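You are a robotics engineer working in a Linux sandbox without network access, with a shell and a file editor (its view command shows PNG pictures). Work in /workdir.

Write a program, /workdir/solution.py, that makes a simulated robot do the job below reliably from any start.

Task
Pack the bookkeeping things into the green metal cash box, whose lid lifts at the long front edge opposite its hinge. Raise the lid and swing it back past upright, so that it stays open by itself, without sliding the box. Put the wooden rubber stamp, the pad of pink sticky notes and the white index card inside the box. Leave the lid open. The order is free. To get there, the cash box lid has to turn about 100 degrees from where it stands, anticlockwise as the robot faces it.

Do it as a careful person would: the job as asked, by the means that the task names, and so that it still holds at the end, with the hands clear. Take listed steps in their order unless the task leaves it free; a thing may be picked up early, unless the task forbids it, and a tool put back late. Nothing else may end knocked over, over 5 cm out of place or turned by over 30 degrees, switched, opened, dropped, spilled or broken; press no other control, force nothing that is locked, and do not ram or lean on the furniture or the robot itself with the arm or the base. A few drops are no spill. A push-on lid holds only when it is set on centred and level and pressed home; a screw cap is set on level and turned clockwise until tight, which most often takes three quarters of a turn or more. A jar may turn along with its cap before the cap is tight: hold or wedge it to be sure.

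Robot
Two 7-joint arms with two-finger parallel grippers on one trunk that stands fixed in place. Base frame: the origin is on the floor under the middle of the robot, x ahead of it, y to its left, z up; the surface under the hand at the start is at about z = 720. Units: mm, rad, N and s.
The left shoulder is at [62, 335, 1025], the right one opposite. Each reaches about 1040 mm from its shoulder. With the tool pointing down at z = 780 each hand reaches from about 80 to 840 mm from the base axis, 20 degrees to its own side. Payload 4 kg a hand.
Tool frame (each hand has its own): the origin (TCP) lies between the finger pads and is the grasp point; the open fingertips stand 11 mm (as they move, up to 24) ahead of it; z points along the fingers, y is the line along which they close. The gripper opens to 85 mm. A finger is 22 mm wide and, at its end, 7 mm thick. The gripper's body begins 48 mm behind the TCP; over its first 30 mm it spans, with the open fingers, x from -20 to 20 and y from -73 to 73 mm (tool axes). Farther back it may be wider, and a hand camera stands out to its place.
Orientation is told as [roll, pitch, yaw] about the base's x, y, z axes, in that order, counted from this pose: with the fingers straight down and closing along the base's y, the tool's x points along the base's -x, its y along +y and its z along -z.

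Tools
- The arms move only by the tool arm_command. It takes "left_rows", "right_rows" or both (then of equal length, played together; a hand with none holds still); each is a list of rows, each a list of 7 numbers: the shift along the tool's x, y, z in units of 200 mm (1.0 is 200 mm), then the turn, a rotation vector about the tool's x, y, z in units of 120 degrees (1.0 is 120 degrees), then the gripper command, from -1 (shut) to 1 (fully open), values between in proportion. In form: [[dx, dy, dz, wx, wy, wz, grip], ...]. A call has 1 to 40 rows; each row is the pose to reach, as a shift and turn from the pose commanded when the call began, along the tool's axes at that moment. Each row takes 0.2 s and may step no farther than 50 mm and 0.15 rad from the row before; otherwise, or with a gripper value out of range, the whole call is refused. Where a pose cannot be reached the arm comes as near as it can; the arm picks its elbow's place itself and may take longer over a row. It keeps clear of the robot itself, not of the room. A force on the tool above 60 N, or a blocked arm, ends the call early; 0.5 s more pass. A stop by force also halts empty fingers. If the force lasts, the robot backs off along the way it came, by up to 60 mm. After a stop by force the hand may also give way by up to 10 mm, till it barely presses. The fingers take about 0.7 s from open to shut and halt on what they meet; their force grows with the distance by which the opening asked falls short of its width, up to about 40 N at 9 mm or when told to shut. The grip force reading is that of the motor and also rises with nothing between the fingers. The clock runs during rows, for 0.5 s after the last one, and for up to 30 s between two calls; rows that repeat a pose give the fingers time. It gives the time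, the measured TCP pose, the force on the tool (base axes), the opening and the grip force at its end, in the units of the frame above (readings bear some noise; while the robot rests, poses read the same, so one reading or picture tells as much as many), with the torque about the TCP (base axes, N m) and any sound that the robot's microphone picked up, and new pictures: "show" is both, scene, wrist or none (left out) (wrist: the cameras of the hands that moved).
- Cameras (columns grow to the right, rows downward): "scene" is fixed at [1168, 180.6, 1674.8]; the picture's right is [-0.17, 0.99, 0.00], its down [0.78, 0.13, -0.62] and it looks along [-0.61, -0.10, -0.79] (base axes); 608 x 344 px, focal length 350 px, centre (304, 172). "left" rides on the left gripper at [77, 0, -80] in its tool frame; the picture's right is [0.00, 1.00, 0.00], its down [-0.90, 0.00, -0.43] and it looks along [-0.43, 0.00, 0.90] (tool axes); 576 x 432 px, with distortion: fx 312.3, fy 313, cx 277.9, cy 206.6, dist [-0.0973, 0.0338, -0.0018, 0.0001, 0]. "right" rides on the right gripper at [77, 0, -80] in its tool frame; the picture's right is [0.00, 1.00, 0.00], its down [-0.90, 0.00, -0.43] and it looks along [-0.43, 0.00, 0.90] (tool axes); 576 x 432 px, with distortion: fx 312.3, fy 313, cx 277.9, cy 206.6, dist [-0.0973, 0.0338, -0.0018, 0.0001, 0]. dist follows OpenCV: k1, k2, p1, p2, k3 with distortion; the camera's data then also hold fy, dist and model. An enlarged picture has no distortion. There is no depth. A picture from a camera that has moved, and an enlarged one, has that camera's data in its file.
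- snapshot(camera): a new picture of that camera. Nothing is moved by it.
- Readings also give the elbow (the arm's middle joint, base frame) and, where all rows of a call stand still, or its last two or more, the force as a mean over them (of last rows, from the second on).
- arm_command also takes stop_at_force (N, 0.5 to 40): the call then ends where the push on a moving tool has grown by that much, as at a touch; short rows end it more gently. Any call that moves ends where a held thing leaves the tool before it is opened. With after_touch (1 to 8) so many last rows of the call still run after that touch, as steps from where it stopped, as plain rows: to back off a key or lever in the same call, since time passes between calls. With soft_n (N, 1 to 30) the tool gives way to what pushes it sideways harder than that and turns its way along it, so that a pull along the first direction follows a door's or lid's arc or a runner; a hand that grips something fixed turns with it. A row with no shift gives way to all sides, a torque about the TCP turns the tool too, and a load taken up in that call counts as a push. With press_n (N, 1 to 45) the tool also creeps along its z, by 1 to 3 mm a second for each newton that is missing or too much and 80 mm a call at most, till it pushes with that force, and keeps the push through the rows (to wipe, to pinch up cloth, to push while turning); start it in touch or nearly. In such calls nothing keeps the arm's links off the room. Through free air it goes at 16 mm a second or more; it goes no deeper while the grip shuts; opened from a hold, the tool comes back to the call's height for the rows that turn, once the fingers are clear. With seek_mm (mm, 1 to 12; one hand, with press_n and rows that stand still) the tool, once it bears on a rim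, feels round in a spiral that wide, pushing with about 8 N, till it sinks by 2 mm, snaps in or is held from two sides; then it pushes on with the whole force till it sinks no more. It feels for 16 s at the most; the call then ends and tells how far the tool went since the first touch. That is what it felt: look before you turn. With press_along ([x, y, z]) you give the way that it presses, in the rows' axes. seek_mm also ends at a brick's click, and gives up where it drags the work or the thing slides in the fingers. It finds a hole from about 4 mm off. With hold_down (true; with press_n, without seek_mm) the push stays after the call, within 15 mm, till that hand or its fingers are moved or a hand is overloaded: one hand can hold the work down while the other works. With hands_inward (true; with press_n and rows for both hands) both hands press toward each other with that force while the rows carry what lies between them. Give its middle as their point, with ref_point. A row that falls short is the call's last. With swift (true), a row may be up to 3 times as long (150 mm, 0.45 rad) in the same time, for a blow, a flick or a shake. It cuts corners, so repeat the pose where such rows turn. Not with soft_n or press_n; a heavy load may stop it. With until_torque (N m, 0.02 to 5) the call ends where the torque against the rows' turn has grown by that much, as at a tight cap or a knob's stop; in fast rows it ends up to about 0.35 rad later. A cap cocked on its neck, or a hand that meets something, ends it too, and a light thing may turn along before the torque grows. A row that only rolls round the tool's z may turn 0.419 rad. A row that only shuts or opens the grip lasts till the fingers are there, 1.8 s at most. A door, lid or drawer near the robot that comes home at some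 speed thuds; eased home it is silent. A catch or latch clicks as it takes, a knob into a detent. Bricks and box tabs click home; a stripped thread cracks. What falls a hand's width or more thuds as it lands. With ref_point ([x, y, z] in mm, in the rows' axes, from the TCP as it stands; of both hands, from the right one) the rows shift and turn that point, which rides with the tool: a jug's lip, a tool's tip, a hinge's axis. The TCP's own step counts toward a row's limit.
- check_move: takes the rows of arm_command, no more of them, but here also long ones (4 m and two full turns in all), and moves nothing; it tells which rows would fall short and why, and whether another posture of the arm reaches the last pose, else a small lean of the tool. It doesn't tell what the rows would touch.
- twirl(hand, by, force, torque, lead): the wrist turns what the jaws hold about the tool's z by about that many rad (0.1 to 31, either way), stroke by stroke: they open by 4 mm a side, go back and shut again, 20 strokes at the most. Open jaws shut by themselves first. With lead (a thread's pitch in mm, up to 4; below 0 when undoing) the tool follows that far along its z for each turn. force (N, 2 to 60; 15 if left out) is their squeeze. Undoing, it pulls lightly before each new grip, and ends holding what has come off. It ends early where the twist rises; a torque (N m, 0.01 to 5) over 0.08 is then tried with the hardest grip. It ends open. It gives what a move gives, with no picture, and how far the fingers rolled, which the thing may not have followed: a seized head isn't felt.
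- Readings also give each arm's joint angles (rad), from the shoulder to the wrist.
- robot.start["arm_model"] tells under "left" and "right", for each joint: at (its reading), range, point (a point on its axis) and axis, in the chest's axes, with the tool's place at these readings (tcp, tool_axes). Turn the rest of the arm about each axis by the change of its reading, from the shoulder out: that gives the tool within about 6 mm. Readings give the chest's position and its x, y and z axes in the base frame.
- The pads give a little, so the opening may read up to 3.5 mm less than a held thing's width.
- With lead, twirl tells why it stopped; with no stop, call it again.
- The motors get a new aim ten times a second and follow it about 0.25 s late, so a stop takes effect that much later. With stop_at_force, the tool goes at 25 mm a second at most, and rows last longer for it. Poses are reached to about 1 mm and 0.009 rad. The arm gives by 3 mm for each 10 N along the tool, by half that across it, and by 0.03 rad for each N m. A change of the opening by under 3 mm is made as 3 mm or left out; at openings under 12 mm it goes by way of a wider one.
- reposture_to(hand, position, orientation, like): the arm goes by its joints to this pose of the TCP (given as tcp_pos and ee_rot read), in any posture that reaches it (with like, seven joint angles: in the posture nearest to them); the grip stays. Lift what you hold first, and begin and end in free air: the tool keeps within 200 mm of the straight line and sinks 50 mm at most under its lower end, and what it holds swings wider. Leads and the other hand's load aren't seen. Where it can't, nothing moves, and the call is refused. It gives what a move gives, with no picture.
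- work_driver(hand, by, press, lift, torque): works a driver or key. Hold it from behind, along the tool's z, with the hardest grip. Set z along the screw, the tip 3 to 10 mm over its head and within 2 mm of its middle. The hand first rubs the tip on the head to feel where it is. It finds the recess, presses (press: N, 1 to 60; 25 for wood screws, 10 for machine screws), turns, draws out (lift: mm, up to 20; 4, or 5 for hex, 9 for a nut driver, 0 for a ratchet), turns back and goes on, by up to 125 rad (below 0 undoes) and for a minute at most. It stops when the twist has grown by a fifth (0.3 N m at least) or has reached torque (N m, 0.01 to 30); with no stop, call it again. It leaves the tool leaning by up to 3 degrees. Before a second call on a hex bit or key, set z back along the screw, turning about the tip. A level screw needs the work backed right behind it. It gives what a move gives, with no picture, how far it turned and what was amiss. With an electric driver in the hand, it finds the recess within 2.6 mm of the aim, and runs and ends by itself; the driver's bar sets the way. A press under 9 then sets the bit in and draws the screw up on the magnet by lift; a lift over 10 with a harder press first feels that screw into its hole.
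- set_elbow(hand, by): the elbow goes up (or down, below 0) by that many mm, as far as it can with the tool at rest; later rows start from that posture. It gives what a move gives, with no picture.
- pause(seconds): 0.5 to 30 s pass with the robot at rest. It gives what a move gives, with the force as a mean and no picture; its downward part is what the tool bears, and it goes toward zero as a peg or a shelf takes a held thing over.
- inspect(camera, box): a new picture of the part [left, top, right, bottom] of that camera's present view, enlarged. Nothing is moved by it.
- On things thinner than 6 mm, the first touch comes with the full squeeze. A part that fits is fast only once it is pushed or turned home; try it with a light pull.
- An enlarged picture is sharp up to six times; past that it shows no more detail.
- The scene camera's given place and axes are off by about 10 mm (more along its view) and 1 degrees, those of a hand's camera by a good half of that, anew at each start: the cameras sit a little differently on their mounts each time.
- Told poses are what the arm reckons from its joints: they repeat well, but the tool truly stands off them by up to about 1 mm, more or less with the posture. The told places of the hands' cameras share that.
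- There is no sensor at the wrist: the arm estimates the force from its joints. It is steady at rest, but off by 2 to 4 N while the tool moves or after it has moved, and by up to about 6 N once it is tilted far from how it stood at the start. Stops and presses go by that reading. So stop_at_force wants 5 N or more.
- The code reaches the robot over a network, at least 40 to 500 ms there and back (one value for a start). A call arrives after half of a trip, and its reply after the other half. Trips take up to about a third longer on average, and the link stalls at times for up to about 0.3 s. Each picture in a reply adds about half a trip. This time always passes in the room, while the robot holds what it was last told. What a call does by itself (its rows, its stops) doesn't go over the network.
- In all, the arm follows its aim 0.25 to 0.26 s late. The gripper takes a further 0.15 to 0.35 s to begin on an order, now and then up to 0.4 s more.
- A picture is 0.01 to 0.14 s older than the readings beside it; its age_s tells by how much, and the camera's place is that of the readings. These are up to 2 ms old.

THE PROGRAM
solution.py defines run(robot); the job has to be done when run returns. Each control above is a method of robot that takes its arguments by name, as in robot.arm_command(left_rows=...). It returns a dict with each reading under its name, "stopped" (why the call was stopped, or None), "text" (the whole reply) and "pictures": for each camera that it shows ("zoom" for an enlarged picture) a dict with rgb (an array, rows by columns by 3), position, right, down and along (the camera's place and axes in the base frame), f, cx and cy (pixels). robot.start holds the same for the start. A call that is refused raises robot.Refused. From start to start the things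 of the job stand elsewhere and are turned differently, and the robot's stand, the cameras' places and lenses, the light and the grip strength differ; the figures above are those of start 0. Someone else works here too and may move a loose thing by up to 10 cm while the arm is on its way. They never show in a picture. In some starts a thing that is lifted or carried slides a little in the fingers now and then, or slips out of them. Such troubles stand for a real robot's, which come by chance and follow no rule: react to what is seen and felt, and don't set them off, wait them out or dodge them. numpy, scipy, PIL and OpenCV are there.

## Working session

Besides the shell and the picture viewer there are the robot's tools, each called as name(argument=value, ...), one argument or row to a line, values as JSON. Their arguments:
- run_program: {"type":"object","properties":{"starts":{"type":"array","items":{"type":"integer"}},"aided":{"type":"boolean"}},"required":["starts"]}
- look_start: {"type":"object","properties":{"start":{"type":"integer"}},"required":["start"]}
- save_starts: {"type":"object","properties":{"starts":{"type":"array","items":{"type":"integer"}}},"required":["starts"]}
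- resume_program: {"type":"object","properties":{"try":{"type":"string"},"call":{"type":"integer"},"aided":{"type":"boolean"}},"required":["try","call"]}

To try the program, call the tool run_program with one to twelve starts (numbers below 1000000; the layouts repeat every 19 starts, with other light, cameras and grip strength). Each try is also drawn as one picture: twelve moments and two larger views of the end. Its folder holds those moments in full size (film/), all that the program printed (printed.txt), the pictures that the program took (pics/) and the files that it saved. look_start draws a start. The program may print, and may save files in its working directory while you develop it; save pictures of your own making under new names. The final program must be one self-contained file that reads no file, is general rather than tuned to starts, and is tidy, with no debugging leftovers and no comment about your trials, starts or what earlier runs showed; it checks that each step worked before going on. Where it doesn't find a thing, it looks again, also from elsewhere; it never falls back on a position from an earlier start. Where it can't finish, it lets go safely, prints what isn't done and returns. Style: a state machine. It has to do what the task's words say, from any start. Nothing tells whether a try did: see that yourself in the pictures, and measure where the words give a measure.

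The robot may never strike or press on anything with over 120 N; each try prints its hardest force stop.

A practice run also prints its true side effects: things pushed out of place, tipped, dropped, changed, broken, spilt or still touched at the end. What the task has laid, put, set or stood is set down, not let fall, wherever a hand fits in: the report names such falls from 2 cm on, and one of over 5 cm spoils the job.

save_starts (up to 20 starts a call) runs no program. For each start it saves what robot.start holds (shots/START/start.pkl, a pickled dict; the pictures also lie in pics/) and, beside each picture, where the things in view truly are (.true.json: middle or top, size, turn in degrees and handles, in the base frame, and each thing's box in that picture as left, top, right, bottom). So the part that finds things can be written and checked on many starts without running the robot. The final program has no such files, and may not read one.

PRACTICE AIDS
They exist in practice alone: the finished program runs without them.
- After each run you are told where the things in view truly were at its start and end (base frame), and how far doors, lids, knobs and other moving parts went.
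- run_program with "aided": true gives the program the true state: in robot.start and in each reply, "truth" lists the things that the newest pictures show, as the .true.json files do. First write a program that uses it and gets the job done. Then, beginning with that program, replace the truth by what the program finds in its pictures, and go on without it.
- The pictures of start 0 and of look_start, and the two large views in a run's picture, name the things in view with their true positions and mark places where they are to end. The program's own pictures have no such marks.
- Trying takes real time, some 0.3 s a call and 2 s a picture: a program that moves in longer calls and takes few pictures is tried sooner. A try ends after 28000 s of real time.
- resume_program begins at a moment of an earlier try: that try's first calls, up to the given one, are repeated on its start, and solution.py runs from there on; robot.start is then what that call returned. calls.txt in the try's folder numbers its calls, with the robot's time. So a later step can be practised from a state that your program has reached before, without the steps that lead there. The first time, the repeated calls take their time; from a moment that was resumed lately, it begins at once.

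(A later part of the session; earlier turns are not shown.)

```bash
        centres = np.stack([pose.out(balls[:, :3]) for pose in poses])
        least = np.inf
        for pose, part in blocks:
            local = pose.into(centres)
            gaps = np.maximum(part.min(0) - local, local - part.max(0))
            distances = np.linalg.norm(np.maximum(gaps, 0), axis=-1) + np.minimum(gaps.max(-1), 0)
            least = min(least, (distances - balls[:, 3]).min())
        return least

    def ways(self, arm, goal):
        """Chains of poses from the hand to a goal: straight, round the lid's left end, and ever higher."""
        start = arm.pose
        yield [start, goal]
        bends = [[]]
        if self.box is not None:
            for aside in (225, 270):
                front, back = self.box.out([(-10, aside, 0), (260, aside, 0)])
                bends += [[front], [back], [back, front], [front, back]]
        for lift, spots in itertools.product(range(0, 330, 30), bends):
            z = max(start.place[2], goal.place[2]) + lift
            places = np.array([at_height(place, z) for place in (start.place, *spots, goal.place)])
            covered = np.r_[0, np.cumsum(np.linalg.norm(np.diff(places, axis=0), axis=1) + 1)]
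            yield [start, *(Pose(place, arm.blend(start, goal, share).axes)
                            for place, share in zip(places, covered / covered[-1])), goal]

    def route(self, arm, goal, balls):
        """Row poses of the first way to a goal that is free and within reach."""
        needed = min(18, self.room(balls, [arm.pose, goal]) - 3)
        for chain in self.ways(arm, goal):
            if self.room(balls, chain) < needed or min(map(arm.spare_reach, chain[1:])) < -10:
                continue
            poses = [pose for leg in zip(chain, chain[1:]) for pose in arm.line(*leg, 30)]
            if self.room(balls, poses) >= needed:
                return poses
        raise Trouble(f"there is no free way for the {arm.side} hand")


EOF
cat > src/p4_plans.py <<'EOF'
# ---------------------------------------------------------------- planning

CLOSE_LOOK, WIDE_LOOK = 130.0, 260.0
GRIP_WIDTH = {PAD: 2 * PAD_HALF, STAMP: 2 * KNOB_RADIUS}
RELEASE_OPENING = {PAD: OPEN, STAMP: 55.0, CARD: 70.0}
SLOTS = {PAD: (-25, 45), STAMP: (45, 55)}
OVER_RIM = BOX_RIM + 22
DRAG_OPENING, PINCH_OPENING = 16.0, 30.0
CARD_INSIDE_EDGE = 12.0


def strain(arm, scene, balls, poses):
    """What it costs that poses come near to things or to the end of the reach; infinite if too near."""
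    reach = min(map(arm.spare_reach, poses))
    room = scene.room(balls, poses) if reach > 0 else 0
    return max(0, 18 - room) * 1.5 + max(0, 15 - reach) / 2 if room > 3 else np.inf


def twisting(arm, pose):
    """What it costs to twist an upright left hand to a pose; infinite beyond the wrist's range."""
    twist = arm.twist(pose)
    within = radians(-150) < twist - bearing(pose.backed(WRIST_BACK).place - arm.shoulder) < radians(100)
    return 1.5 * abs(twist - arm.twist(arm.pose)) if within else np.inf


def cheapest(options, what):
    """The choice with the least cost among (cost, choice)."""
    cost, choice = min(options, key=lambda option: option[0], default=(np.inf, None))
    if cost == np.inf:
        raise Trouble(f"there is no room to {what}")
    return choice


def viewpoints(arm, scene, spot, distance):
    """Poses from which the left hand's camera sees a spot."""
    away = bearing(spot - arm.shoulder)
    camera = CAMERA_MOUNT.place
    sight = [(*(camera + ((0, 0, distance) - camera) * share), 8) for share in np.linspace(0.2, 0.65, 7)]
    balls = np.vstack([hand_balls(OPEN), sight])
    for twist, lean in itertools.product(radians(np.arange(-135, 91, 45)), radians([0, 12, 24, 36])):
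        pose = Pose(spot, attitude(away + twist, lean, away)).backed(distance)
        slant = 1 + (pose.axes @ CAMERA_MOUNT.axes)[2, 2]
        yield strain(arm, scene, balls, [pose]) + twisting(arm, pose) + 30 * slant, pose


def grasps(arm, scene, name):
    """Poses in which the left hand closes on the pad's sides or on the stamp's knob."""
    thing, others = scene.things[name], scene.without(name)
    tip = fingertip(GRIP_WIDTH[name])
    if name == PAD:
        point, twists = thing.place, yaw_of(thing) + radians(np.arange(0, 360, 90))
    elif thing.axes[2, 2] > 0.9:
        point, twists = thing.out((0, 0, KNOB_HEIGHT)), radians(np.arange(0, 360, 22.5))
    else:
        point, twists = thing.out((0, 0, KNOB_HEIGHT - 6)), bearing(thing.axes[:, 2]) + radians([0, 180])
    for twist, lean in itertools.product(twists, radians([0, -12, 12, -24, 24, -36, 36])):
        pose = Pose(point, attitude(twist, lean, twist)).backed(tip - 8 if name == PAD else 6)
        lowest = pose.out([(-11, 0, tip), (11, 0, tip)])[:, 2].min()
        pose = pose.shifted(UP * max(0, TABLE + 1.2 - lowest))
        way_in = [pose.backed(distance) for distance in (0, 45, 90)]
        yield strain(arm, others, hand_balls(OPEN), way_in) + twisting(arm, pose) + 30 * abs(lean), pose


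def set_downs(arm, scene, name, grip, spots):
    """Poses in which the left hand sets a thing down as it rested before, at one of (cost, spot, yaws)."""
    rested, others = scene.things[name], scene.without(name)
    balls = np.vstack([hand_balls(RELEASE_OPENING[name]), thing_balls(name, grip)])
    for cost, spot, yaws in spots:
        for yaw in yaws:
            thing = Pose((0, 0, 0), yawed(yaw - yaw_of(rested)) @ rested.axes)
            place = spot - level(middle_of(name, thing)) + UP * (rested.place[2] - TABLE)
            pose = thing.shifted(place) * grip.inverse()
            if twisting(arm, pose) < np.inf:
                way_down = [pose.shifted(UP * z) for z in (0, 25, 50, OVER_RIM)]
                yield cost + strain(arm, others, balls, way_down), pose


def box_spots(scene, name):
    yaws = yaw_of(scene.box) + radians(np.arange(0, 360, 90 if name == PAD else 45))
    for x, y in itertools.product(range(-45, 46, 10), range(-15, 86, 10)):
        yield np.hypot(*np.subtract((x, y), SLOTS[name])) / 5, scene.box.out((x, y, BOX_FLOOR)), yaws


def parking_spots(scene, view):
    """Bare places on the table beside the box's left end."""
    opened = replace(scene, lid_angle=LID_OPEN)
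    for x, y in itertools.product(range(-30, 200, 20), range(190, 300, 15)):
        spot = scene.box.out((x, y, 0))
        space = min(opened.room(np.array([[*spot + 30 * UP, 0]])), -scene.edge.into(spot)[0] + 10)
        if space > 75 and is_bare(view, spot, 52):
            yield x / 30 + max(0, 100 - space) / 3, spot, yaw_of(scene.box) + radians(np.arange(0, 360, 45))


def hinders_lid(arm, scene, name):
    """Whether the open lid would touch a thing or be in the way of taking it."""
    if name not in scene.things:
        return False
    opened = replace(scene, lid_angle=LID_OPEN)
    now, then = (min(cost for cost, _ in grasps(arm, case, name)) for case in (scene, opened))
    return then > now + 8 or replace(opened, things={}).room(thing_balls(name, scene.things[name])) < 12


def lid_hand(box, angle, radius, height, pitch, opening, lean):
    """The right hand with its lower fingertip at a radius and a height in the lid's own frame."""
    lid = lid_pose(box, angle)
    axes = lid.axes @ turned([0, pitch, 0]) @ np.array([[0, 0, 1], [1, 0, 0], [0, 1, 0]]) @ turned([0, lean, 0])
    return Pose(lid.out(HINGE + (-radius, 0, height)) - axes @ (0, -opening / 2, fingertip(opening)), axes)


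def lid_stroke(box, radius):
    """Poses and openings that lift the tab on the lower finger, then lead the lid between both fingers."""
    for degrees in range(0, 100, 3):
        opening = np.interp(degrees, (50, 65, 85), (70, 56, 42))
        yield lid_hand(box, radians(degrees), np.interp(degrees, (42, 63), (radius, 147)),
                       np.interp(degrees, (0, 42, 63, 80, 100), (0, -1, -12, -4, 0)),
                       radians(np.interp(degrees, (0, 30, 60, 100), (15, 25, 25, -12))),
                       opening, radians(np.interp(degrees, (50, 100), (12, 0)))), opening
    for opening in np.linspace(42, 80, 10):
        yield lid_hand(box, radians(99), 147, 0, radians(-12), opening, 0), opening


def card_strokes(arm, scene, longest):
    """Pairs of poses between which the fingertips, resting on the card, draw it toward the table's edge."""
    card, outward = scene.things[CARD].place, scene.edge.axes[:, 0]
    length = np.clip(-scene.edge.into(card)[0] - CARD_INSIDE_EDGE, 0, longest)
    away = bearing(card - arm.shoulder)
    for lean in radians([8, 16, 24, 32, 40]):
        axes = attitude(away, lean, away)
        start = Pose(card - 18 * outward - axes @ (-11, 0, fingertip(DRAG_OPENING)) + 1.5 * UP, axes)
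        poses = [start.shifted(outward * run + UP * z) for run in np.linspace(0, length, 5) for z in (0, 60)]
        yield strain(arm, scene, hand_balls(DRAG_OPENING), poses) + 10 * lean, (start, poses[-2])


def hinders_card(arm, scene, name):
    """Whether a thing on the table stands in the way of the card or of the hand that draws it."""
    if name not in scene.things or scene.holds(name):
        return False
    card, only = scene.things[CARD], Scene(things={name: scene.things[name]})
    runs = np.linspace(0, -scene.edge.into(card.place)[0], 12)
    way = [Pose(scene.edge.axes[:, 0] * run + 4 * UP, np.eye(3)) for run in runs]
    with_it, clear = (min(cost for cost, _ in card_strokes(arm, case, np.inf)) for case in (scene, scene.without(name)))
    return only.room(thing_balls(CARD, card), way) < 8 or with_it > clear + 12


def card_pinches(arm, scene):
    """Level poses beside the table in which the fingers close on the faces of the overhanging card."""
    card, edge = scene.things[CARD], scene.edge
    tip = fingertip(0)
    pad = corners(np.linspace(-10, 10, 6), (0,), tip - np.linspace(1.5, 31.5, 11))
    for slant, offset in itertools.product(radians(np.arange(-35, 36, 5)), range(-50, 51, 4)):
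        toward = yaw_of(edge) + np.pi + slant
        tips = edge.out((9 + 11 * abs(np.sin(slant)), edge.into(card.place)[1] + offset, 2))
        pose = Pose(tips, attitude(toward - np.pi / 2, np.pi / 2, toward)).backed(tip)
        covered = (np.abs(card.into(pose.out(pad))[:, :2]) < CARD_HALF - 1).all(1).mean()
        askew = abs(wrapped(toward - yaw_of(card), np.pi / 2))
        crosswise = abs(np.sin(toward - yaw_of(card)))
        if covered > 0.25 and askew < radians(28) and arm.spare_reach(pose) > 0:
            yield 40 * max(0, 0.7 - covered) + 20 * askew + 6 * abs(slant) + 4 * crosswise \
                + abs(pose.into(card.place)[0]) / 5, pose


def card_lay_downs(arm, scene, grip):
    """Poses and openings that stand the card's far edge on the box's floor and let its near edge down."""
    box, tip = scene.box, fingertip(0)
    holding = np.vstack([hand_balls(0), thing_balls(CARD, grip)])
    for quarter, x, tilt in itertools.product(range(4), (0, 10, 20), radians([38, 44, 50])):
        half = CARD_HALF[1 - quarter % 2]
        flat = box * Pose((x, half - 105, BOX_FLOOR + 3), yawed(quarter * np.pi / 2)) * grip.inverse()
        askew = np.arccos(np.clip(-flat.axes[:, 2] @ box.axes[:, 1], -1, 1))
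        if askew > radians(50):
            continue
        far_edge = box.out((0, -105, BOX_FLOOR + 3))
        touch = Pose(far_edge, turned(box.axes[:, 0] * tilt)) * flat.shifted(-far_edge)
        lower = np.sign(-touch.axes[2, 1])
        first = touch.out((0, 0, tip))
        last = box.out((box.into(first)[0], 2 * half - 95, BOX_FLOOR + PAD_HEIGHT + 14))
        steps = []
        for share in np.linspace(0, 1, 13):
            opening = RELEASE_OPENING[CARD] * share
            tips = first + (last - first) * share
            steps.append((Pose(tips - touch.axes @ (0, lower * opening / 2, fingertip(opening)), touch.axes), opening))
        cost = strain(arm, scene, holding, [touch.shifted(UP * z) for z in (0, 30, 60)]) \
            + max(strain(arm, scene, hand_balls(opening), [pose]) for pose, opening in steps[3::3])
        yield cost + 20 * askew + 15 * tilt + x / 10, steps


EOF
cat > src/p5_job.py <<'EOF'
# ---------------------------------------------------------------- the job

ORDER = (PAD, CARD, STAMP)
MOST_TRIES = 6
SWEEP = [(520, 60), (700, 160), (800, 320), (720, -60), (880, 120), (420, -60)]
LEVEL_POSTURE = (-0.5, 1.0, 0.0, 1.7, -1.0, -1.3, 1.0)


class Packer:
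    """The state machine. Each state does one step, checks it, and gives the next state."""

    def __init__(self, robot):
        self.robot = robot
        self.left, self.right = Arm(robot, "left"), Arm(robot, "right")
        self.scene = Scene()
        self.tries = Counter()
        self.thing = None
        self.grip = None
        self.parking = None
        self.hand_is_level = False

    def run(self):
        state = self.choose
        while state:
            try:
                state = state()
            except (Trouble, self.robot.Refused) as trouble:
                print(f"{state.__name__}: {trouble}")
                state = self.recover if self.may_try("recover", 5 * MOST_TRIES) else self.report

    # ---- states

    def choose(self):
        scene = self.scene
        self.parking = None
        if scene.box is None:
            return self.find_box if self.may_try("box") else self.report
        if scene.edge is None:
            return self.survey if self.may_try("survey") else self.report
        if scene.lid_angle < LID_STAYS:
            for self.thing in (STAMP, PAD):
                if hinders_lid(self.left, scene, self.thing) and self.may_try(("park", self.thing)):
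                    return self.find_parking
            return self.open_lid if self.may_try("lid") else self.finish
        for self.thing in ORDER:
            if not scene.holds(self.thing) and self.may_try(self.thing):
                return self.locate
        return self.review if self.may_try("review", 3) else self.finish

    def find_box(self):
        """Finds the box from afar, then measures it from right above."""
        right, scene = self.right, self.scene
        rough = next(filter(None, map(see_box, self.views_for_box())), None)
        if rough is None:
            raise Trouble("the box was not found")
        box = rough[0]
        right.go(Pose(box.out((0, 0, 300 if rough[1] else 245)), attitude(yaw_of(box) + radians(170))))
        seen = see_box(right.look())
        if seen is None:
            raise Trouble("the box is not where it seemed to be")
        scene.box, scene.lid_angle = seen
        self.travel(right, self.watching_pose())
        return self.choose

    def survey(self):
        """Finds the table's edge and the things that may be in the lid's way."""
        scene = self.scene
        spot = scene.box.out((190, 110, 0))
        self.travel(self.left, Pose(spot + UP * (140 + 30 * self.tries["survey"]), attitude(yaw_of(scene.box) + np.pi)))
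        view = self.left.look()
        for name in (PAD, STAMP):
            seen = see_thing(view, name, spot, 400)
            if seen:
                scene.things[name] = seen[0]
            else:
                self.find(name)
        scene.edge = see_table_edge(view, spot) or see_table_edge(self.scene_view(), spot)
        if scene.edge is None:
            raise Trouble("the table's edge was not found")
        return self.choose

    def find_parking(self):
        view = self.look_at(self.scene.box.out((40, 215, 0)), 200)
        self.parking = list(parking_spots(self.scene.without(self.thing), view))
        if not self.parking:
            raise Trouble(f"there is no bare place for the {self.thing}")
        return self.locate

    def open_lid(self):
        right, scene = self.right, self.scene
        self.travel(self.left, self.resting_pose())
        self.travel(right, Pose(scene.box.out((-80, 0, 135)), attitude(yaw_of(scene.box) + np.pi / 2)))
        quality, box, _ = track_box(right.look(), scene.box, 0.0)
        if quality < 0.5:
            scene.box = None
            raise Trouble("the box has moved")
        scene.box = box
        radius = 172.5 - wrapped(1.5 * (self.tries["lid"] - 1), 9)
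        before, under = (lid_hand(box, 0, r, -12, radians(15), 70, radians(12)) for r in (200, radius))
        right.go(right.pose.shifted(60 * UP))
        right.open_to(70)
        right.go(before.shifted(150 * UP))
        right.go(before)
        right.go(under, 8)
        stopped = right.play(*zip(*lid_stroke(box, radius)))
        right.go(right.pose.backed(70))
        if stopped:
            raise Trouble(f"the lid did not follow: {stopped}")
        self.watch_box()
        return self.choose

    def locate(self):
        if not self.find(self.thing):
            raise Trouble(f"the {self.thing} was not found")
        if self.scene.holds(self.thing):
            return self.choose
        return self.slide_card if self.thing == CARD else self.grasp

    def grasp(self):
        """Closes in on the pad or the stamp, looking again on the way, and lifts it."""
        left, scene, name = self.left, self.scene, self.thing
        for distance in (90, 45):
            before = scene.things[name]
            self.travel(left, cheapest(grasps(left, scene, name), f"take the {name}").backed(distance))
            seen = see_thing(self.masked(left.look(), name), name, before.place, 100)
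            if not seen or np.linalg.norm(seen[0].place - before.place) > 15:
                raise Trouble(f"the {name} has moved")
            scene.things[name] = seen[0]
        goal = cheapest(grasps(left, scene, name), f"take the {name}")
        left.go(goal.backed(25))
        if left.feel(goal):
            raise Trouble(f"a finger met something beside the {name}")
        left.open_to(0)
        if abs(left.read("opening") - GRIP_WIDTH[name]) > 8:
            raise Trouble(f"the fingers did not close on the {name}")
        self.grip = goal.inverse() * scene.things[name]
        left.go(left.pose.shifted(OVER_RIM * UP), 20)
        return self.set_down

    def set_down(self):
        """Lowers the pad or the stamp till it rests, in the box or on a parking spot, and lets go."""
        left, scene, name = self.left, self.scene, self.thing
        if not self.parking:
            self.watch_box()
        spots = self.parking or box_spots(scene, name)
        goal = cheapest(set_downs(left, scene, name, self.grip, spots), f"set the {name} down")
        self.travel(left, goal.shifted(OVER_RIM * UP))
        if not left.feel(goal.shifted(12 * UP), 5):
            left.feel(goal.shifted(-6 * UP), 2)
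        self.check_hold()
        if left.pose.place[2] - goal.place[2] > 25:
            raise Trouble(f"the {name} met something on its way down")
        scene.things[name] = goal * self.grip
        self.grip = None
        left.open_to(RELEASE_OPENING[name])
        left.go(left.pose.shifted(OVER_RIM * UP), 20)
        return self.check

    def slide_card(self):
        """Draws the card under the fingertips, stroke by stroke, till nearly half of it overhangs."""
        left, scene = self.left, self.scene
        for name in (STAMP, PAD):
            if hinders_card(left, scene, name) and self.may_try(("park", name)):
                self.thing = name
                return self.find_parking
        for _ in range(10):
            inside = -scene.edge.into(scene.things[CARD].place)[0]
            if inside < CARD_INSIDE_EDGE + 4:
                return self.pinch_card
            start, end = cheapest(card_strokes(left, scene, 110), "slide the card")
            self.travel(left, start.shifted(50 * UP))
            if not self.see_card_stays():
                raise Trouble("the card has moved")
            start, end = cheapest(card_strokes(left, scene, 110), "slide the card")
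            left.open_to(DRAG_OPENING)
            left.go(start.shifted(8 * UP))
            if not left.feel(start.shifted(-6 * UP), 2):
                raise Trouble("the fingers did not touch the card")
            end = Pose(at_height(end.place, left.pose.place[2]), end.axes)
            left.play(left.line(left.pose, end, 3), press_n=14, press_along=(-UP @ end.axes).tolist())
            left.play(left.line(left.pose, left.pose.shifted(50 * UP), 10))
            scene.things[CARD] = scene.things[CARD].shifted(0.8 * level(end.place - start.place))
            if not self.find(CARD):
                raise Trouble("the card is lost from sight")
        raise Trouble("the card does not slide to the edge")

    def pinch_card(self):
        """Takes the overhanging card by its faces and brings it in over the table."""
        left, scene = self.left, self.scene
        goal = cheapest(card_pinches(left, scene), "take the card")
        high = goal.backed(60).shifted(220 * UP)
        left.go(Pose(high.place, left.pose.axes))
        self.hand_is_level = True
        left.reposture(high, LEVEL_POSTURE)
        left.open_to(PINCH_OPENING)
        left.go(goal.backed(85))
        left.go(goal.backed(70))
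        if left.feel(goal):
            left.go(goal.backed(85))
            raise Trouble("a finger met something beside the card")
        left.open_to(0)
        self.grip = left.pose.inverse() * scene.things[CARD]
        inward = -scene.edge.axes[:, 0]
        left.go(goal.shifted(25 * UP), 8)
        tilted = turned(-goal.axes[:, 0] * radians(25)) @ goal.axes
        left.go(Pose(goal.place + 150 * UP + 60 * inward, tilted), 20)
        return self.lay_card

    def lay_card(self):
        """Stands the card's far edge on the box's floor and lets its near edge down on the lower finger."""
        left, scene = self.left, self.scene
        self.watch_box()
        touch = cheapest(card_lay_downs(left, scene, self.grip), "lay the card down")[0][0]
        self.travel(left, touch.shifted(OVER_RIM * UP))
        view = self.right.look()
        view.hide([left.pose.out(part) for part in finger_shape(0)], 4)
        seen = track_held_card(view, left.pose * self.grip)
        if seen is not None:
            self.grip = left.pose.inverse() * seen
        steps = cheapest(card_lay_downs(left, scene, self.grip), "lay the card down")
        touch = steps[0][0]
        left.go(touch.shifted(OVER_RIM * UP))
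        if left.feel(touch, 5) and left.pose.place[2] - touch.place[2] > 15:
            raise Trouble("the card met something on its way down")
        laid = scene.box.into((touch * self.grip).place)
        scene.things[CARD] = Pose(scene.box.out((*laid[:2], 0)), scene.box.axes)
        self.grip = None
        left.follow(*zip(*steps))
        left.go(left.pose.backed(25).shifted(10 * UP), 10)
        left.go(left.pose.shifted(OVER_RIM * UP), 20)
        self.stand_hand_up()
        return self.check

    def check(self):
        if not self.find(self.thing):
            raise Trouble(f"the {self.thing} is not where it was put")
        return self.choose

    def review(self):
        """Looks once more at all that should be in the box, and at the lid."""
        for name in ORDER:
            if self.scene.holds(name):
                self.find(name)
        self.travel(self.left, self.resting_pose())
        self.watch_box()
        return self.choose if self.undone() else self.finish

    def recover(self):
        """Backs off from a step that failed. What is still held is put down; else the work is chosen anew."""
        for arm in (self.left, self.right):
            arm.reading = self.robot.pause(seconds=0.5)
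        left = self.left
        if self.grip is not None and not self.still_holds():
            self.grip = None
        if self.grip is not None:
            if not self.may_try(("put", self.thing), 3):
                return self.put_back
            left.play(left.line(left.pose, left.pose.shifted(40 * UP), 20))
            return self.lay_card if self.thing == CARD else self.set_down
        if left.pose.place[2] < TABLE + 110 and not self.hand_is_level:
            left.open_to(OPEN if self.thing != CARD else left.asked_opening)
            left.play(left.line(left.pose, left.pose.shifted(OVER_RIM * UP), 20))
        self.stand_hand_up()
        return self.choose

    def put_back(self):
        """Sets what cannot be packed down where it was taken from."""
        left, scene, name = self.left, self.scene, self.thing
        goal = scene.things[name] * self.grip.inverse()
        self.travel(left, goal.shifted(OVER_RIM * UP))
        left.feel(goal)
        self.grip = None
        left.open_to(PINCH_OPENING if name == CARD else OPEN)
        left.go(left.pose.backed(85), 20)
        self.stand_hand_up()
        return self.choose

    def finish(self):
        self.travel(self.left, self.resting_pose())
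        self.travel(self.right, self.watching_pose())
        return self.report

    def report(self):
        if self.grip is not None:
            self.left.feel(self.left.pose.shifted(-300 * UP), 5)
            self.left.open_to(OPEN)
            self.left.play(self.left.line(self.left.pose, self.left.pose.shifted(OVER_RIM * UP)))
        undone = self.undone()
        print("Not done: " + "; ".join(undone) if undone else "The lid is open and all three things are in the box.")
        return None

    # ---- what the states share

    def may_try(self, what, most=MOST_TRIES):
        self.tries[what] += 1
        return self.tries[what] <= most

    def undone(self):
        lid = ["the lid is not open"] if self.scene.lid_angle < LID_STAYS else []
        return lid + [f"the {name} was not seen in the box" for name in ORDER if not self.scene.holds(name)]

    def watching_pose(self):
        toward = yaw_of(self.scene.box) + radians(35)
        return Pose(self.scene.box.place - 250 * heading(toward) + 260 * UP, attitude(toward, radians(50), toward))

    def resting_pose(self):
        return Pose(self.left.shoulder + (440, -70, -20), attitude(radians(-90)))

    def travel(self, arm, goal):
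        """Takes a hand to a pose, clear of all that is known: with what it holds, or else opening on the way."""
        if arm.miss(goal) < 1.5 and (self.grip is not None or arm.asked_opening == OPEN):
            return
        if arm is self.left and self.grip is not None:
            balls = np.vstack([hand_balls(GRIP_WIDTH.get(self.thing, 0)), thing_balls(self.thing, self.grip)])
            arm.follow(self.scene.without(self.thing).route(arm, goal, balls))
            self.check_hold()
        else:
            poses = self.scene.route(arm, goal, hand_balls(OPEN))
            poses += poses[-1:] * (0 if arm.asked_opening == OPEN else 3)
            arm.follow(poses, [OPEN] * len(poses))

    def stand_hand_up(self):
        """Brings a level left hand back into the arm's upright posture, high beside the table."""
        if self.hand_is_level:
            left, rest = self.left, self.resting_pose()
            self.travel(left, Pose(rest.place, left.pose.axes))
            left.reposture(rest, left.upright_posture)
            self.hand_is_level = False

    def still_holds(self):
        return self.thing == CARD or abs(self.left.read("opening") - GRIP_WIDTH[self.thing]) < 10

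    def check_hold(self):
        if not self.still_holds():
            raise Trouble(f"the {self.thing} has slipped out")

    def scene_view(self):
        return View(self.robot.snapshot(camera="scene")["pictures"]["scene"])

    def views_for_box(self):
        yield self.right.look()
        yield self.scene_view()
        yield self.left.look()
        for spot in ((480, -200), (600, -350), (600, -50)):
            self.right.go(Pose(at_height(spot, TABLE + 330), attitude(np.pi)))
            yield self.right.look()

    def watch_box(self):
        """Measures the box and its lid from where the right hand waits."""
        scene = self.scene
        self.travel(self.right, self.watching_pose())
        view = self.right.look()
        quality, box, lid_angle = max((track_box(view, scene.box, angle) for angle in (0.0, LID_OPEN)),
                                      key=lambda fit: fit[0])
        if quality < 0.5:
            box, lid_angle = see_box(view) or (scene.box, scene.lid_angle)
        if np.linalg.norm(box.place - scene.box.place) > 8:
            scene.box = box
        scene.lid_angle = lid_angle

    def look_at(self, spot, distance):
        self.travel(self.left, cheapest(viewpoints(self.left, self.scene, spot, distance), "look"))
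        return self.left.look()

    def masked(self, view, name):
        """The view without the parts in which the box or another thing may cover a thing."""
        scene = self.scene
        lid = lid_pose(scene.box, scene.lid_angle)
        view.hide([lid.out(part) for part in LID_SHAPE])
        if name == CARD:
            view.hide([pose.out(part) for other, pose in scene.things.items() if other != CARD
                       for part in SHAPES[other]])
        return view

    def see_card_stays(self):
        card = self.scene.things[CARD]
        seen = see_thing(self.masked(self.left.look(), CARD), CARD, card.place, 30)
        return bool(seen) and np.linalg.norm(seen[0].place - card.place) < 10

    def guesses(self, name):
        """Places where a thing may be: where it was, what the scene camera shows, and what wider looks show."""
        scene = self.scene
        last = scene.things.pop(name, None)
        wide = [at_height(spot, TABLE) for spot in SWEEP]
        if scene.lid_angle > LID_STAYS:
            wide.insert(0, scene.box.place)
        if last is not None:
            yield last.place
            wide.insert(0, last.place)
        for pose in see_thing(self.scene_view(), name, at_height((680, 130), TABLE), 330)[:2]:
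            yield pose.place
        for spot in wide:
            view = self.look_at(spot, WIDE_LOOK)
            seen = see_thing(view, name, spot, 220)[:2] or filter(None, [see_colour_in_box(view, name, scene.box)])
            for pose in seen:
                yield pose.place

    def find(self, name):
        """Tries each guess with a close look, and notes the thing's pose. Tells whether it was found."""
        scene = self.scene
        for guess in self.guesses(name):
            for _ in range(2):
                spot = at_height(guess, TABLE + (40 if name == STAMP else 0))
                view = self.masked(self.look_at(spot, CLOSE_LOOK), name)
                seen = see_thing(view, name, guess, 110)
                if not seen or np.linalg.norm(level(seen[0].place - guess)) < 50:
                    break
                guess = seen[0].place
            pose = seen[0] if seen else see_colour_in_box(view, name, scene.box)
            if pose is not None:
                scene.things[name] = pose
                if name == CARD and not scene.holds(CARD):
                    self.refine_edge(view, pose.place)
                return True
        return False

    def refine_edge(self, view, near):
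        """Takes the table's edge from the view that showed the card, so that both share their errors."""
        edge = see_table_edge(view, near)
        if edge is not None and abs(self.scene.edge.into(edge.place)[0]) < 70 \
                and abs(wrapped(yaw_of(edge) - yaw_of(self.scene.edge))) < radians(5):
            self.scene.edge = edge


def run(robot):
    Packer(robot).run()
EOF
cat > src/dev.py <<'EOF'


# ======== development harness
import time as _time, traceback as _tb, pickle as _pk
np.set_printoptions(precision=1, suppress=True, linewidth=220)
_log = None
def LOG(*a):
    print(*a, file=_log, flush=True)
class _Spy:
    def __init__(s, r):
        s.r = r; s.start = r.start; s.Refused = r.Refused; s.n = 0; s.truth = {}
    def __getattr__(s, name):
        def call(**kw):
            s.n += 1
            try: o = getattr(s.r, name)(**kw)
            except s.r.Refused as e:
                LOG(f'  #{s.n} {name} REFUSED {e}'); raise
            for t in o.get('truth') or []: s.truth[t['name']] = t
            if name == 'snapshot':
                LOG(f'  #{s.n} snap {kw["camera"]}', [(t['name'][:10], t['centre'], t.get('yaw', t.get('now')), t.get('tilt')) for t in o.get('truth') or [] if t['name'][:4] in ('cash', 'inde', 'rubb', 'stic')])
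                _pk.dump(dict(pic={k: v for k, v in o['pictures'][kw['camera']].items() if k != 'rgb'}, P=_state(), w=None if kw['camera'] == 'scene' else getattr(_P, kw['camera']).read('opening')), open(f'v{s.n:03d}.pkl', 'wb'))
                return o
            h = kw.get('hand') or ('right' if 'right_rows' in kw else 'left')
            extra = [x[:160] for x in o['text'].split('\n') if x and not x.startswith(('left', 'right', 'time', 'chest', 'stopped'))]
            LOG(f'  #{s.n} {name[:4]} {h[0]} n={len(kw.get(h + "_rows", []))}', *[k[:7] for k in kw if k in ('stop_at_force', 'press_n')], 't', o['time'], o[h + '_tcp_pos'], 'F', o[h + '_contact_force'], 'w', o[h + '_opening'], o[h + '_grasp_force'], 'q', np.round(o[h + '_joint angles'], 2).tolist(), o['stopped'] or '', extra or '')
            return o
        return call
def _pp(p): return None if p is None else (p.place, p.axes)
def _state():
    s = _P.scene
    return dict(box=_pp(s.box), lid=s.lid_angle, edge=_pp(s.edge), things={k: _pp(v) for k, v in s.things.items()}, mount={'left': _P.left.mount_error, 'right': _P.right.mount_error}, left=_pp(_P.left.pose), grip=_pp(_P.grip), thing=_P.thing)
def _show(p): return None if p is None else np.r_[p.place, np.degrees(yaw_of(p))]
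def _wrap_state(name):
    f = getattr(Packer, name)
    def g(self):
        s = self.scene
        LOG('STATE', name, self.thing, '| box', _show(s.box), round(np.degrees(s.lid_angle), 1), 'edge', _show(s.edge), {k[:6]: _show(v) for k, v in s.things.items()})
        try: return f(self)
        except Trouble as e:
            LOG('TROUBLE', name, e); raise
    g.__name__ = name
    setattr(Packer, name, g)
for _n in 'find_box survey find_parking open_lid locate grasp set_down slide_card pinch_card lay_card check review recover put_back finish report'.split(): _wrap_state(_n)
def _wrap_see(name):
    f = globals()[name]
    def g(*a, **k):
        r = f(*a, **k)
        if name == 'fit_mount': out = None if r is None else np.r_[r[:3], np.degrees(r[3:])]
        elif name in ('see_card', 'see_solid'): out = [(round(float(q), 2), _show(p), round(float(p.axes[2, 2]), 1)) for q, p in r]
        elif name == 'track_box': out = (round(float(r[0]), 2), _show(r[1]), round(float(np.degrees(r[2])), 1))
        elif name == 'track_held_card': out = None if r is None else _show(a[1].inverse() * r)
        else: out = _show(r)
        LOG('     ', name, a[1] if name in ('see_solid', 'see_colour_in_box') else '', out)
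        return r
    globals()[name] = g
for _n in 'fit_mount see_card see_solid track_box see_table_edge track_held_card see_colour_in_box'.split(): _wrap_see(_n)
def run(robot):
    global _log, _P
    _log = open('log.txt', 'w')
    _P = Packer(_Spy(robot))
    try: _P.run()
    except Exception:
        LOG(_tb.format_exc()); raise
    LOG('END cpu', _time.process_time(), dict(_P.tries))
EOF
cat > build.sh <<'EOF'
#!/bin/sh
cd /workdir
python3 - "$@" <<'PY'
import sys
parts=[open(f'src/{n}.py').read().strip('\n') for n in('p1_base','p2_vision','p3_arm','p4_plans','p5_job')]
s='\n\n\n'.join(parts)+'\n'
open('final.py','w').write(s)
if 'dev' in sys.argv: s+=open('src/dev.py').read()
open('solution.py','w').write(s)
PY
python3 -m py_compile solution.py && wc -l solution.py
EOF
chmod +x build.sh && ./build.sh dev
```

```text
1461 solution.py
```

run_program(
  starts=[0],
  aided=true,
)

```text
start 0: the program crashed; ended at 42 s after 21 calls; force stops 0; side effects: none; picture: runs/009_start0/film.png
truly, at the start (base frame, mm): cash box lid middle [518.0, -189.0, 796.0], turned to -0.0 degrees (shut 0.0, open 105.0); rubber stamp middle [726.0, 149.0, 759.0], turned -41.0 degrees; sticky notes middle [483.0, 151.0, 725.0], turned -131.0 degrees; index card middle [846.0, 315.0, 721.0], turned 91.0 degrees; cash box middle [520.0, -187.0, 746.0], turned -45.0 degrees
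truly, at the end (base frame, mm): cash box lid middle [612.0, -96.0, 854.0], turned to 105.0 degrees (shut 0.0, open 105.0); rubber stamp middle [726.0, 149.0, 759.0], turned -41.0 degrees; cash box top [520.0, -187.0, 724.0], turned -45.0 degrees; sticky notes middle [483.0, 151.0, 725.0], turned -131.0 degrees; index card middle [846.0, 315.0, 721.0], turned 91.0 degrees; cash box middle [520.0, -187.0, 746.0], turned -45.0 degrees
truly, parts that move: cash box lid turns from 0 (shut) to 105 (open) degrees: -0 at the start, -0 to 105 on the way, 105 at the end
Traceback (most recent call last):
  File "solution.py", line 1458, in run
    try: _P.run()
         ~~~~~~^^
  File "solution.py", line 997, in run
    state = state()
  File "solution.py", line 1435, in g
    try: return f(self)
                ~^^^^^^
  File "solution.py", line 1080, in open_lid
    self.watch_box()
    ~~~~~~~~~~~~~~^^
  File "solution.py", line 1323, in watch_box
    view = self.right.look()
  File "solution.py", line 688, in look
    picture = self.robot.snapshot(camera=self.side)["pictures"][self.side]
              ~~~~~~~~~~~~~~~~~~~^^^^^^^^^^^^^^^^^^
  File "solution.py", line 1417, in call
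    LOG(f'  #{s.n} snap {kw["camera"]}', [(t['name'][:10], t['centre'], t.get('yaw', t.get('now')), t.get('tilt')) for t in o.get('truth') or [] if t['name'][:4] in ('cash', 'inde', 'rubb', 'stic')])
                                                           ~^^^^^^^^^^
KeyError: 'centre'
```

```bash
cd /workdir && sed -i "s/for t in o.get('truth') or \[\] if t\['name'\]\[:4\] in/for t in o.get('truth') or [] if 'centre' in t and t['name'][:4] in/" src/dev.py && ./build.sh dev
```

```text
1461 solution.py
```

run_program(
  starts=[0],
  aided=true,
)

```text
start 0: the program ran to its end; ended at 517 s after 300 calls; force stops 0; side effects: none; picture: runs/010_start0/film.png
truly, at the start (base frame, mm): cash box lid middle [518.0, -189.0, 796.0], turned to -0.0 degrees (shut 0.0, open 105.0); rubber stamp middle [726.0, 149.0, 759.0], turned -41.0 degrees; sticky notes middle [483.0, 151.0, 725.0], turned -131.0 degrees; index card middle [846.0, 315.0, 721.0], turned 91.0 degrees; cash box middle [520.0, -187.0, 746.0], turned -45.0 degrees
truly, at the end (base frame, mm): cash box lid middle [618.0, -86.0, 854.0], turned to 105.0 degrees (shut 0.0, open 105.0); rubber stamp middle [503.0, -99.0, 763.0], turned -171.0 degrees; cash box top [527.0, -179.0, 724.0], turned -44.0 degrees; sticky notes middle [502.0, -173.0, 729.0], turned 136.0 degrees; index card middle [563.0, -202.0, 732.0], turned 139.0 degrees; cash box middle [527.0, -179.0, 746.0], turned -44.0 degrees
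truly, parts that move: cash box lid turns from 0 (shut) to 105 (open) degrees: -0 at the start, -0 to 105 on the way, 105 at the end
set_down: there is no room to set the sticky notes down
set_down: there is no room to set the sticky notes down
grasp: the left arm stopped: stopped in row 4 (left hand): the held thing left the tool; the commanded pose is now the measured one
slide_card: the fingers did not touch the card
slide_card: the fingers did not touch the card
slide_card: the fingers did not touch the card
slide_card: the fingers did not touch the card
lay_card: the left arm fell short
locate: the rubber stamp was not found
The lid is open and all three things are in the box.
```

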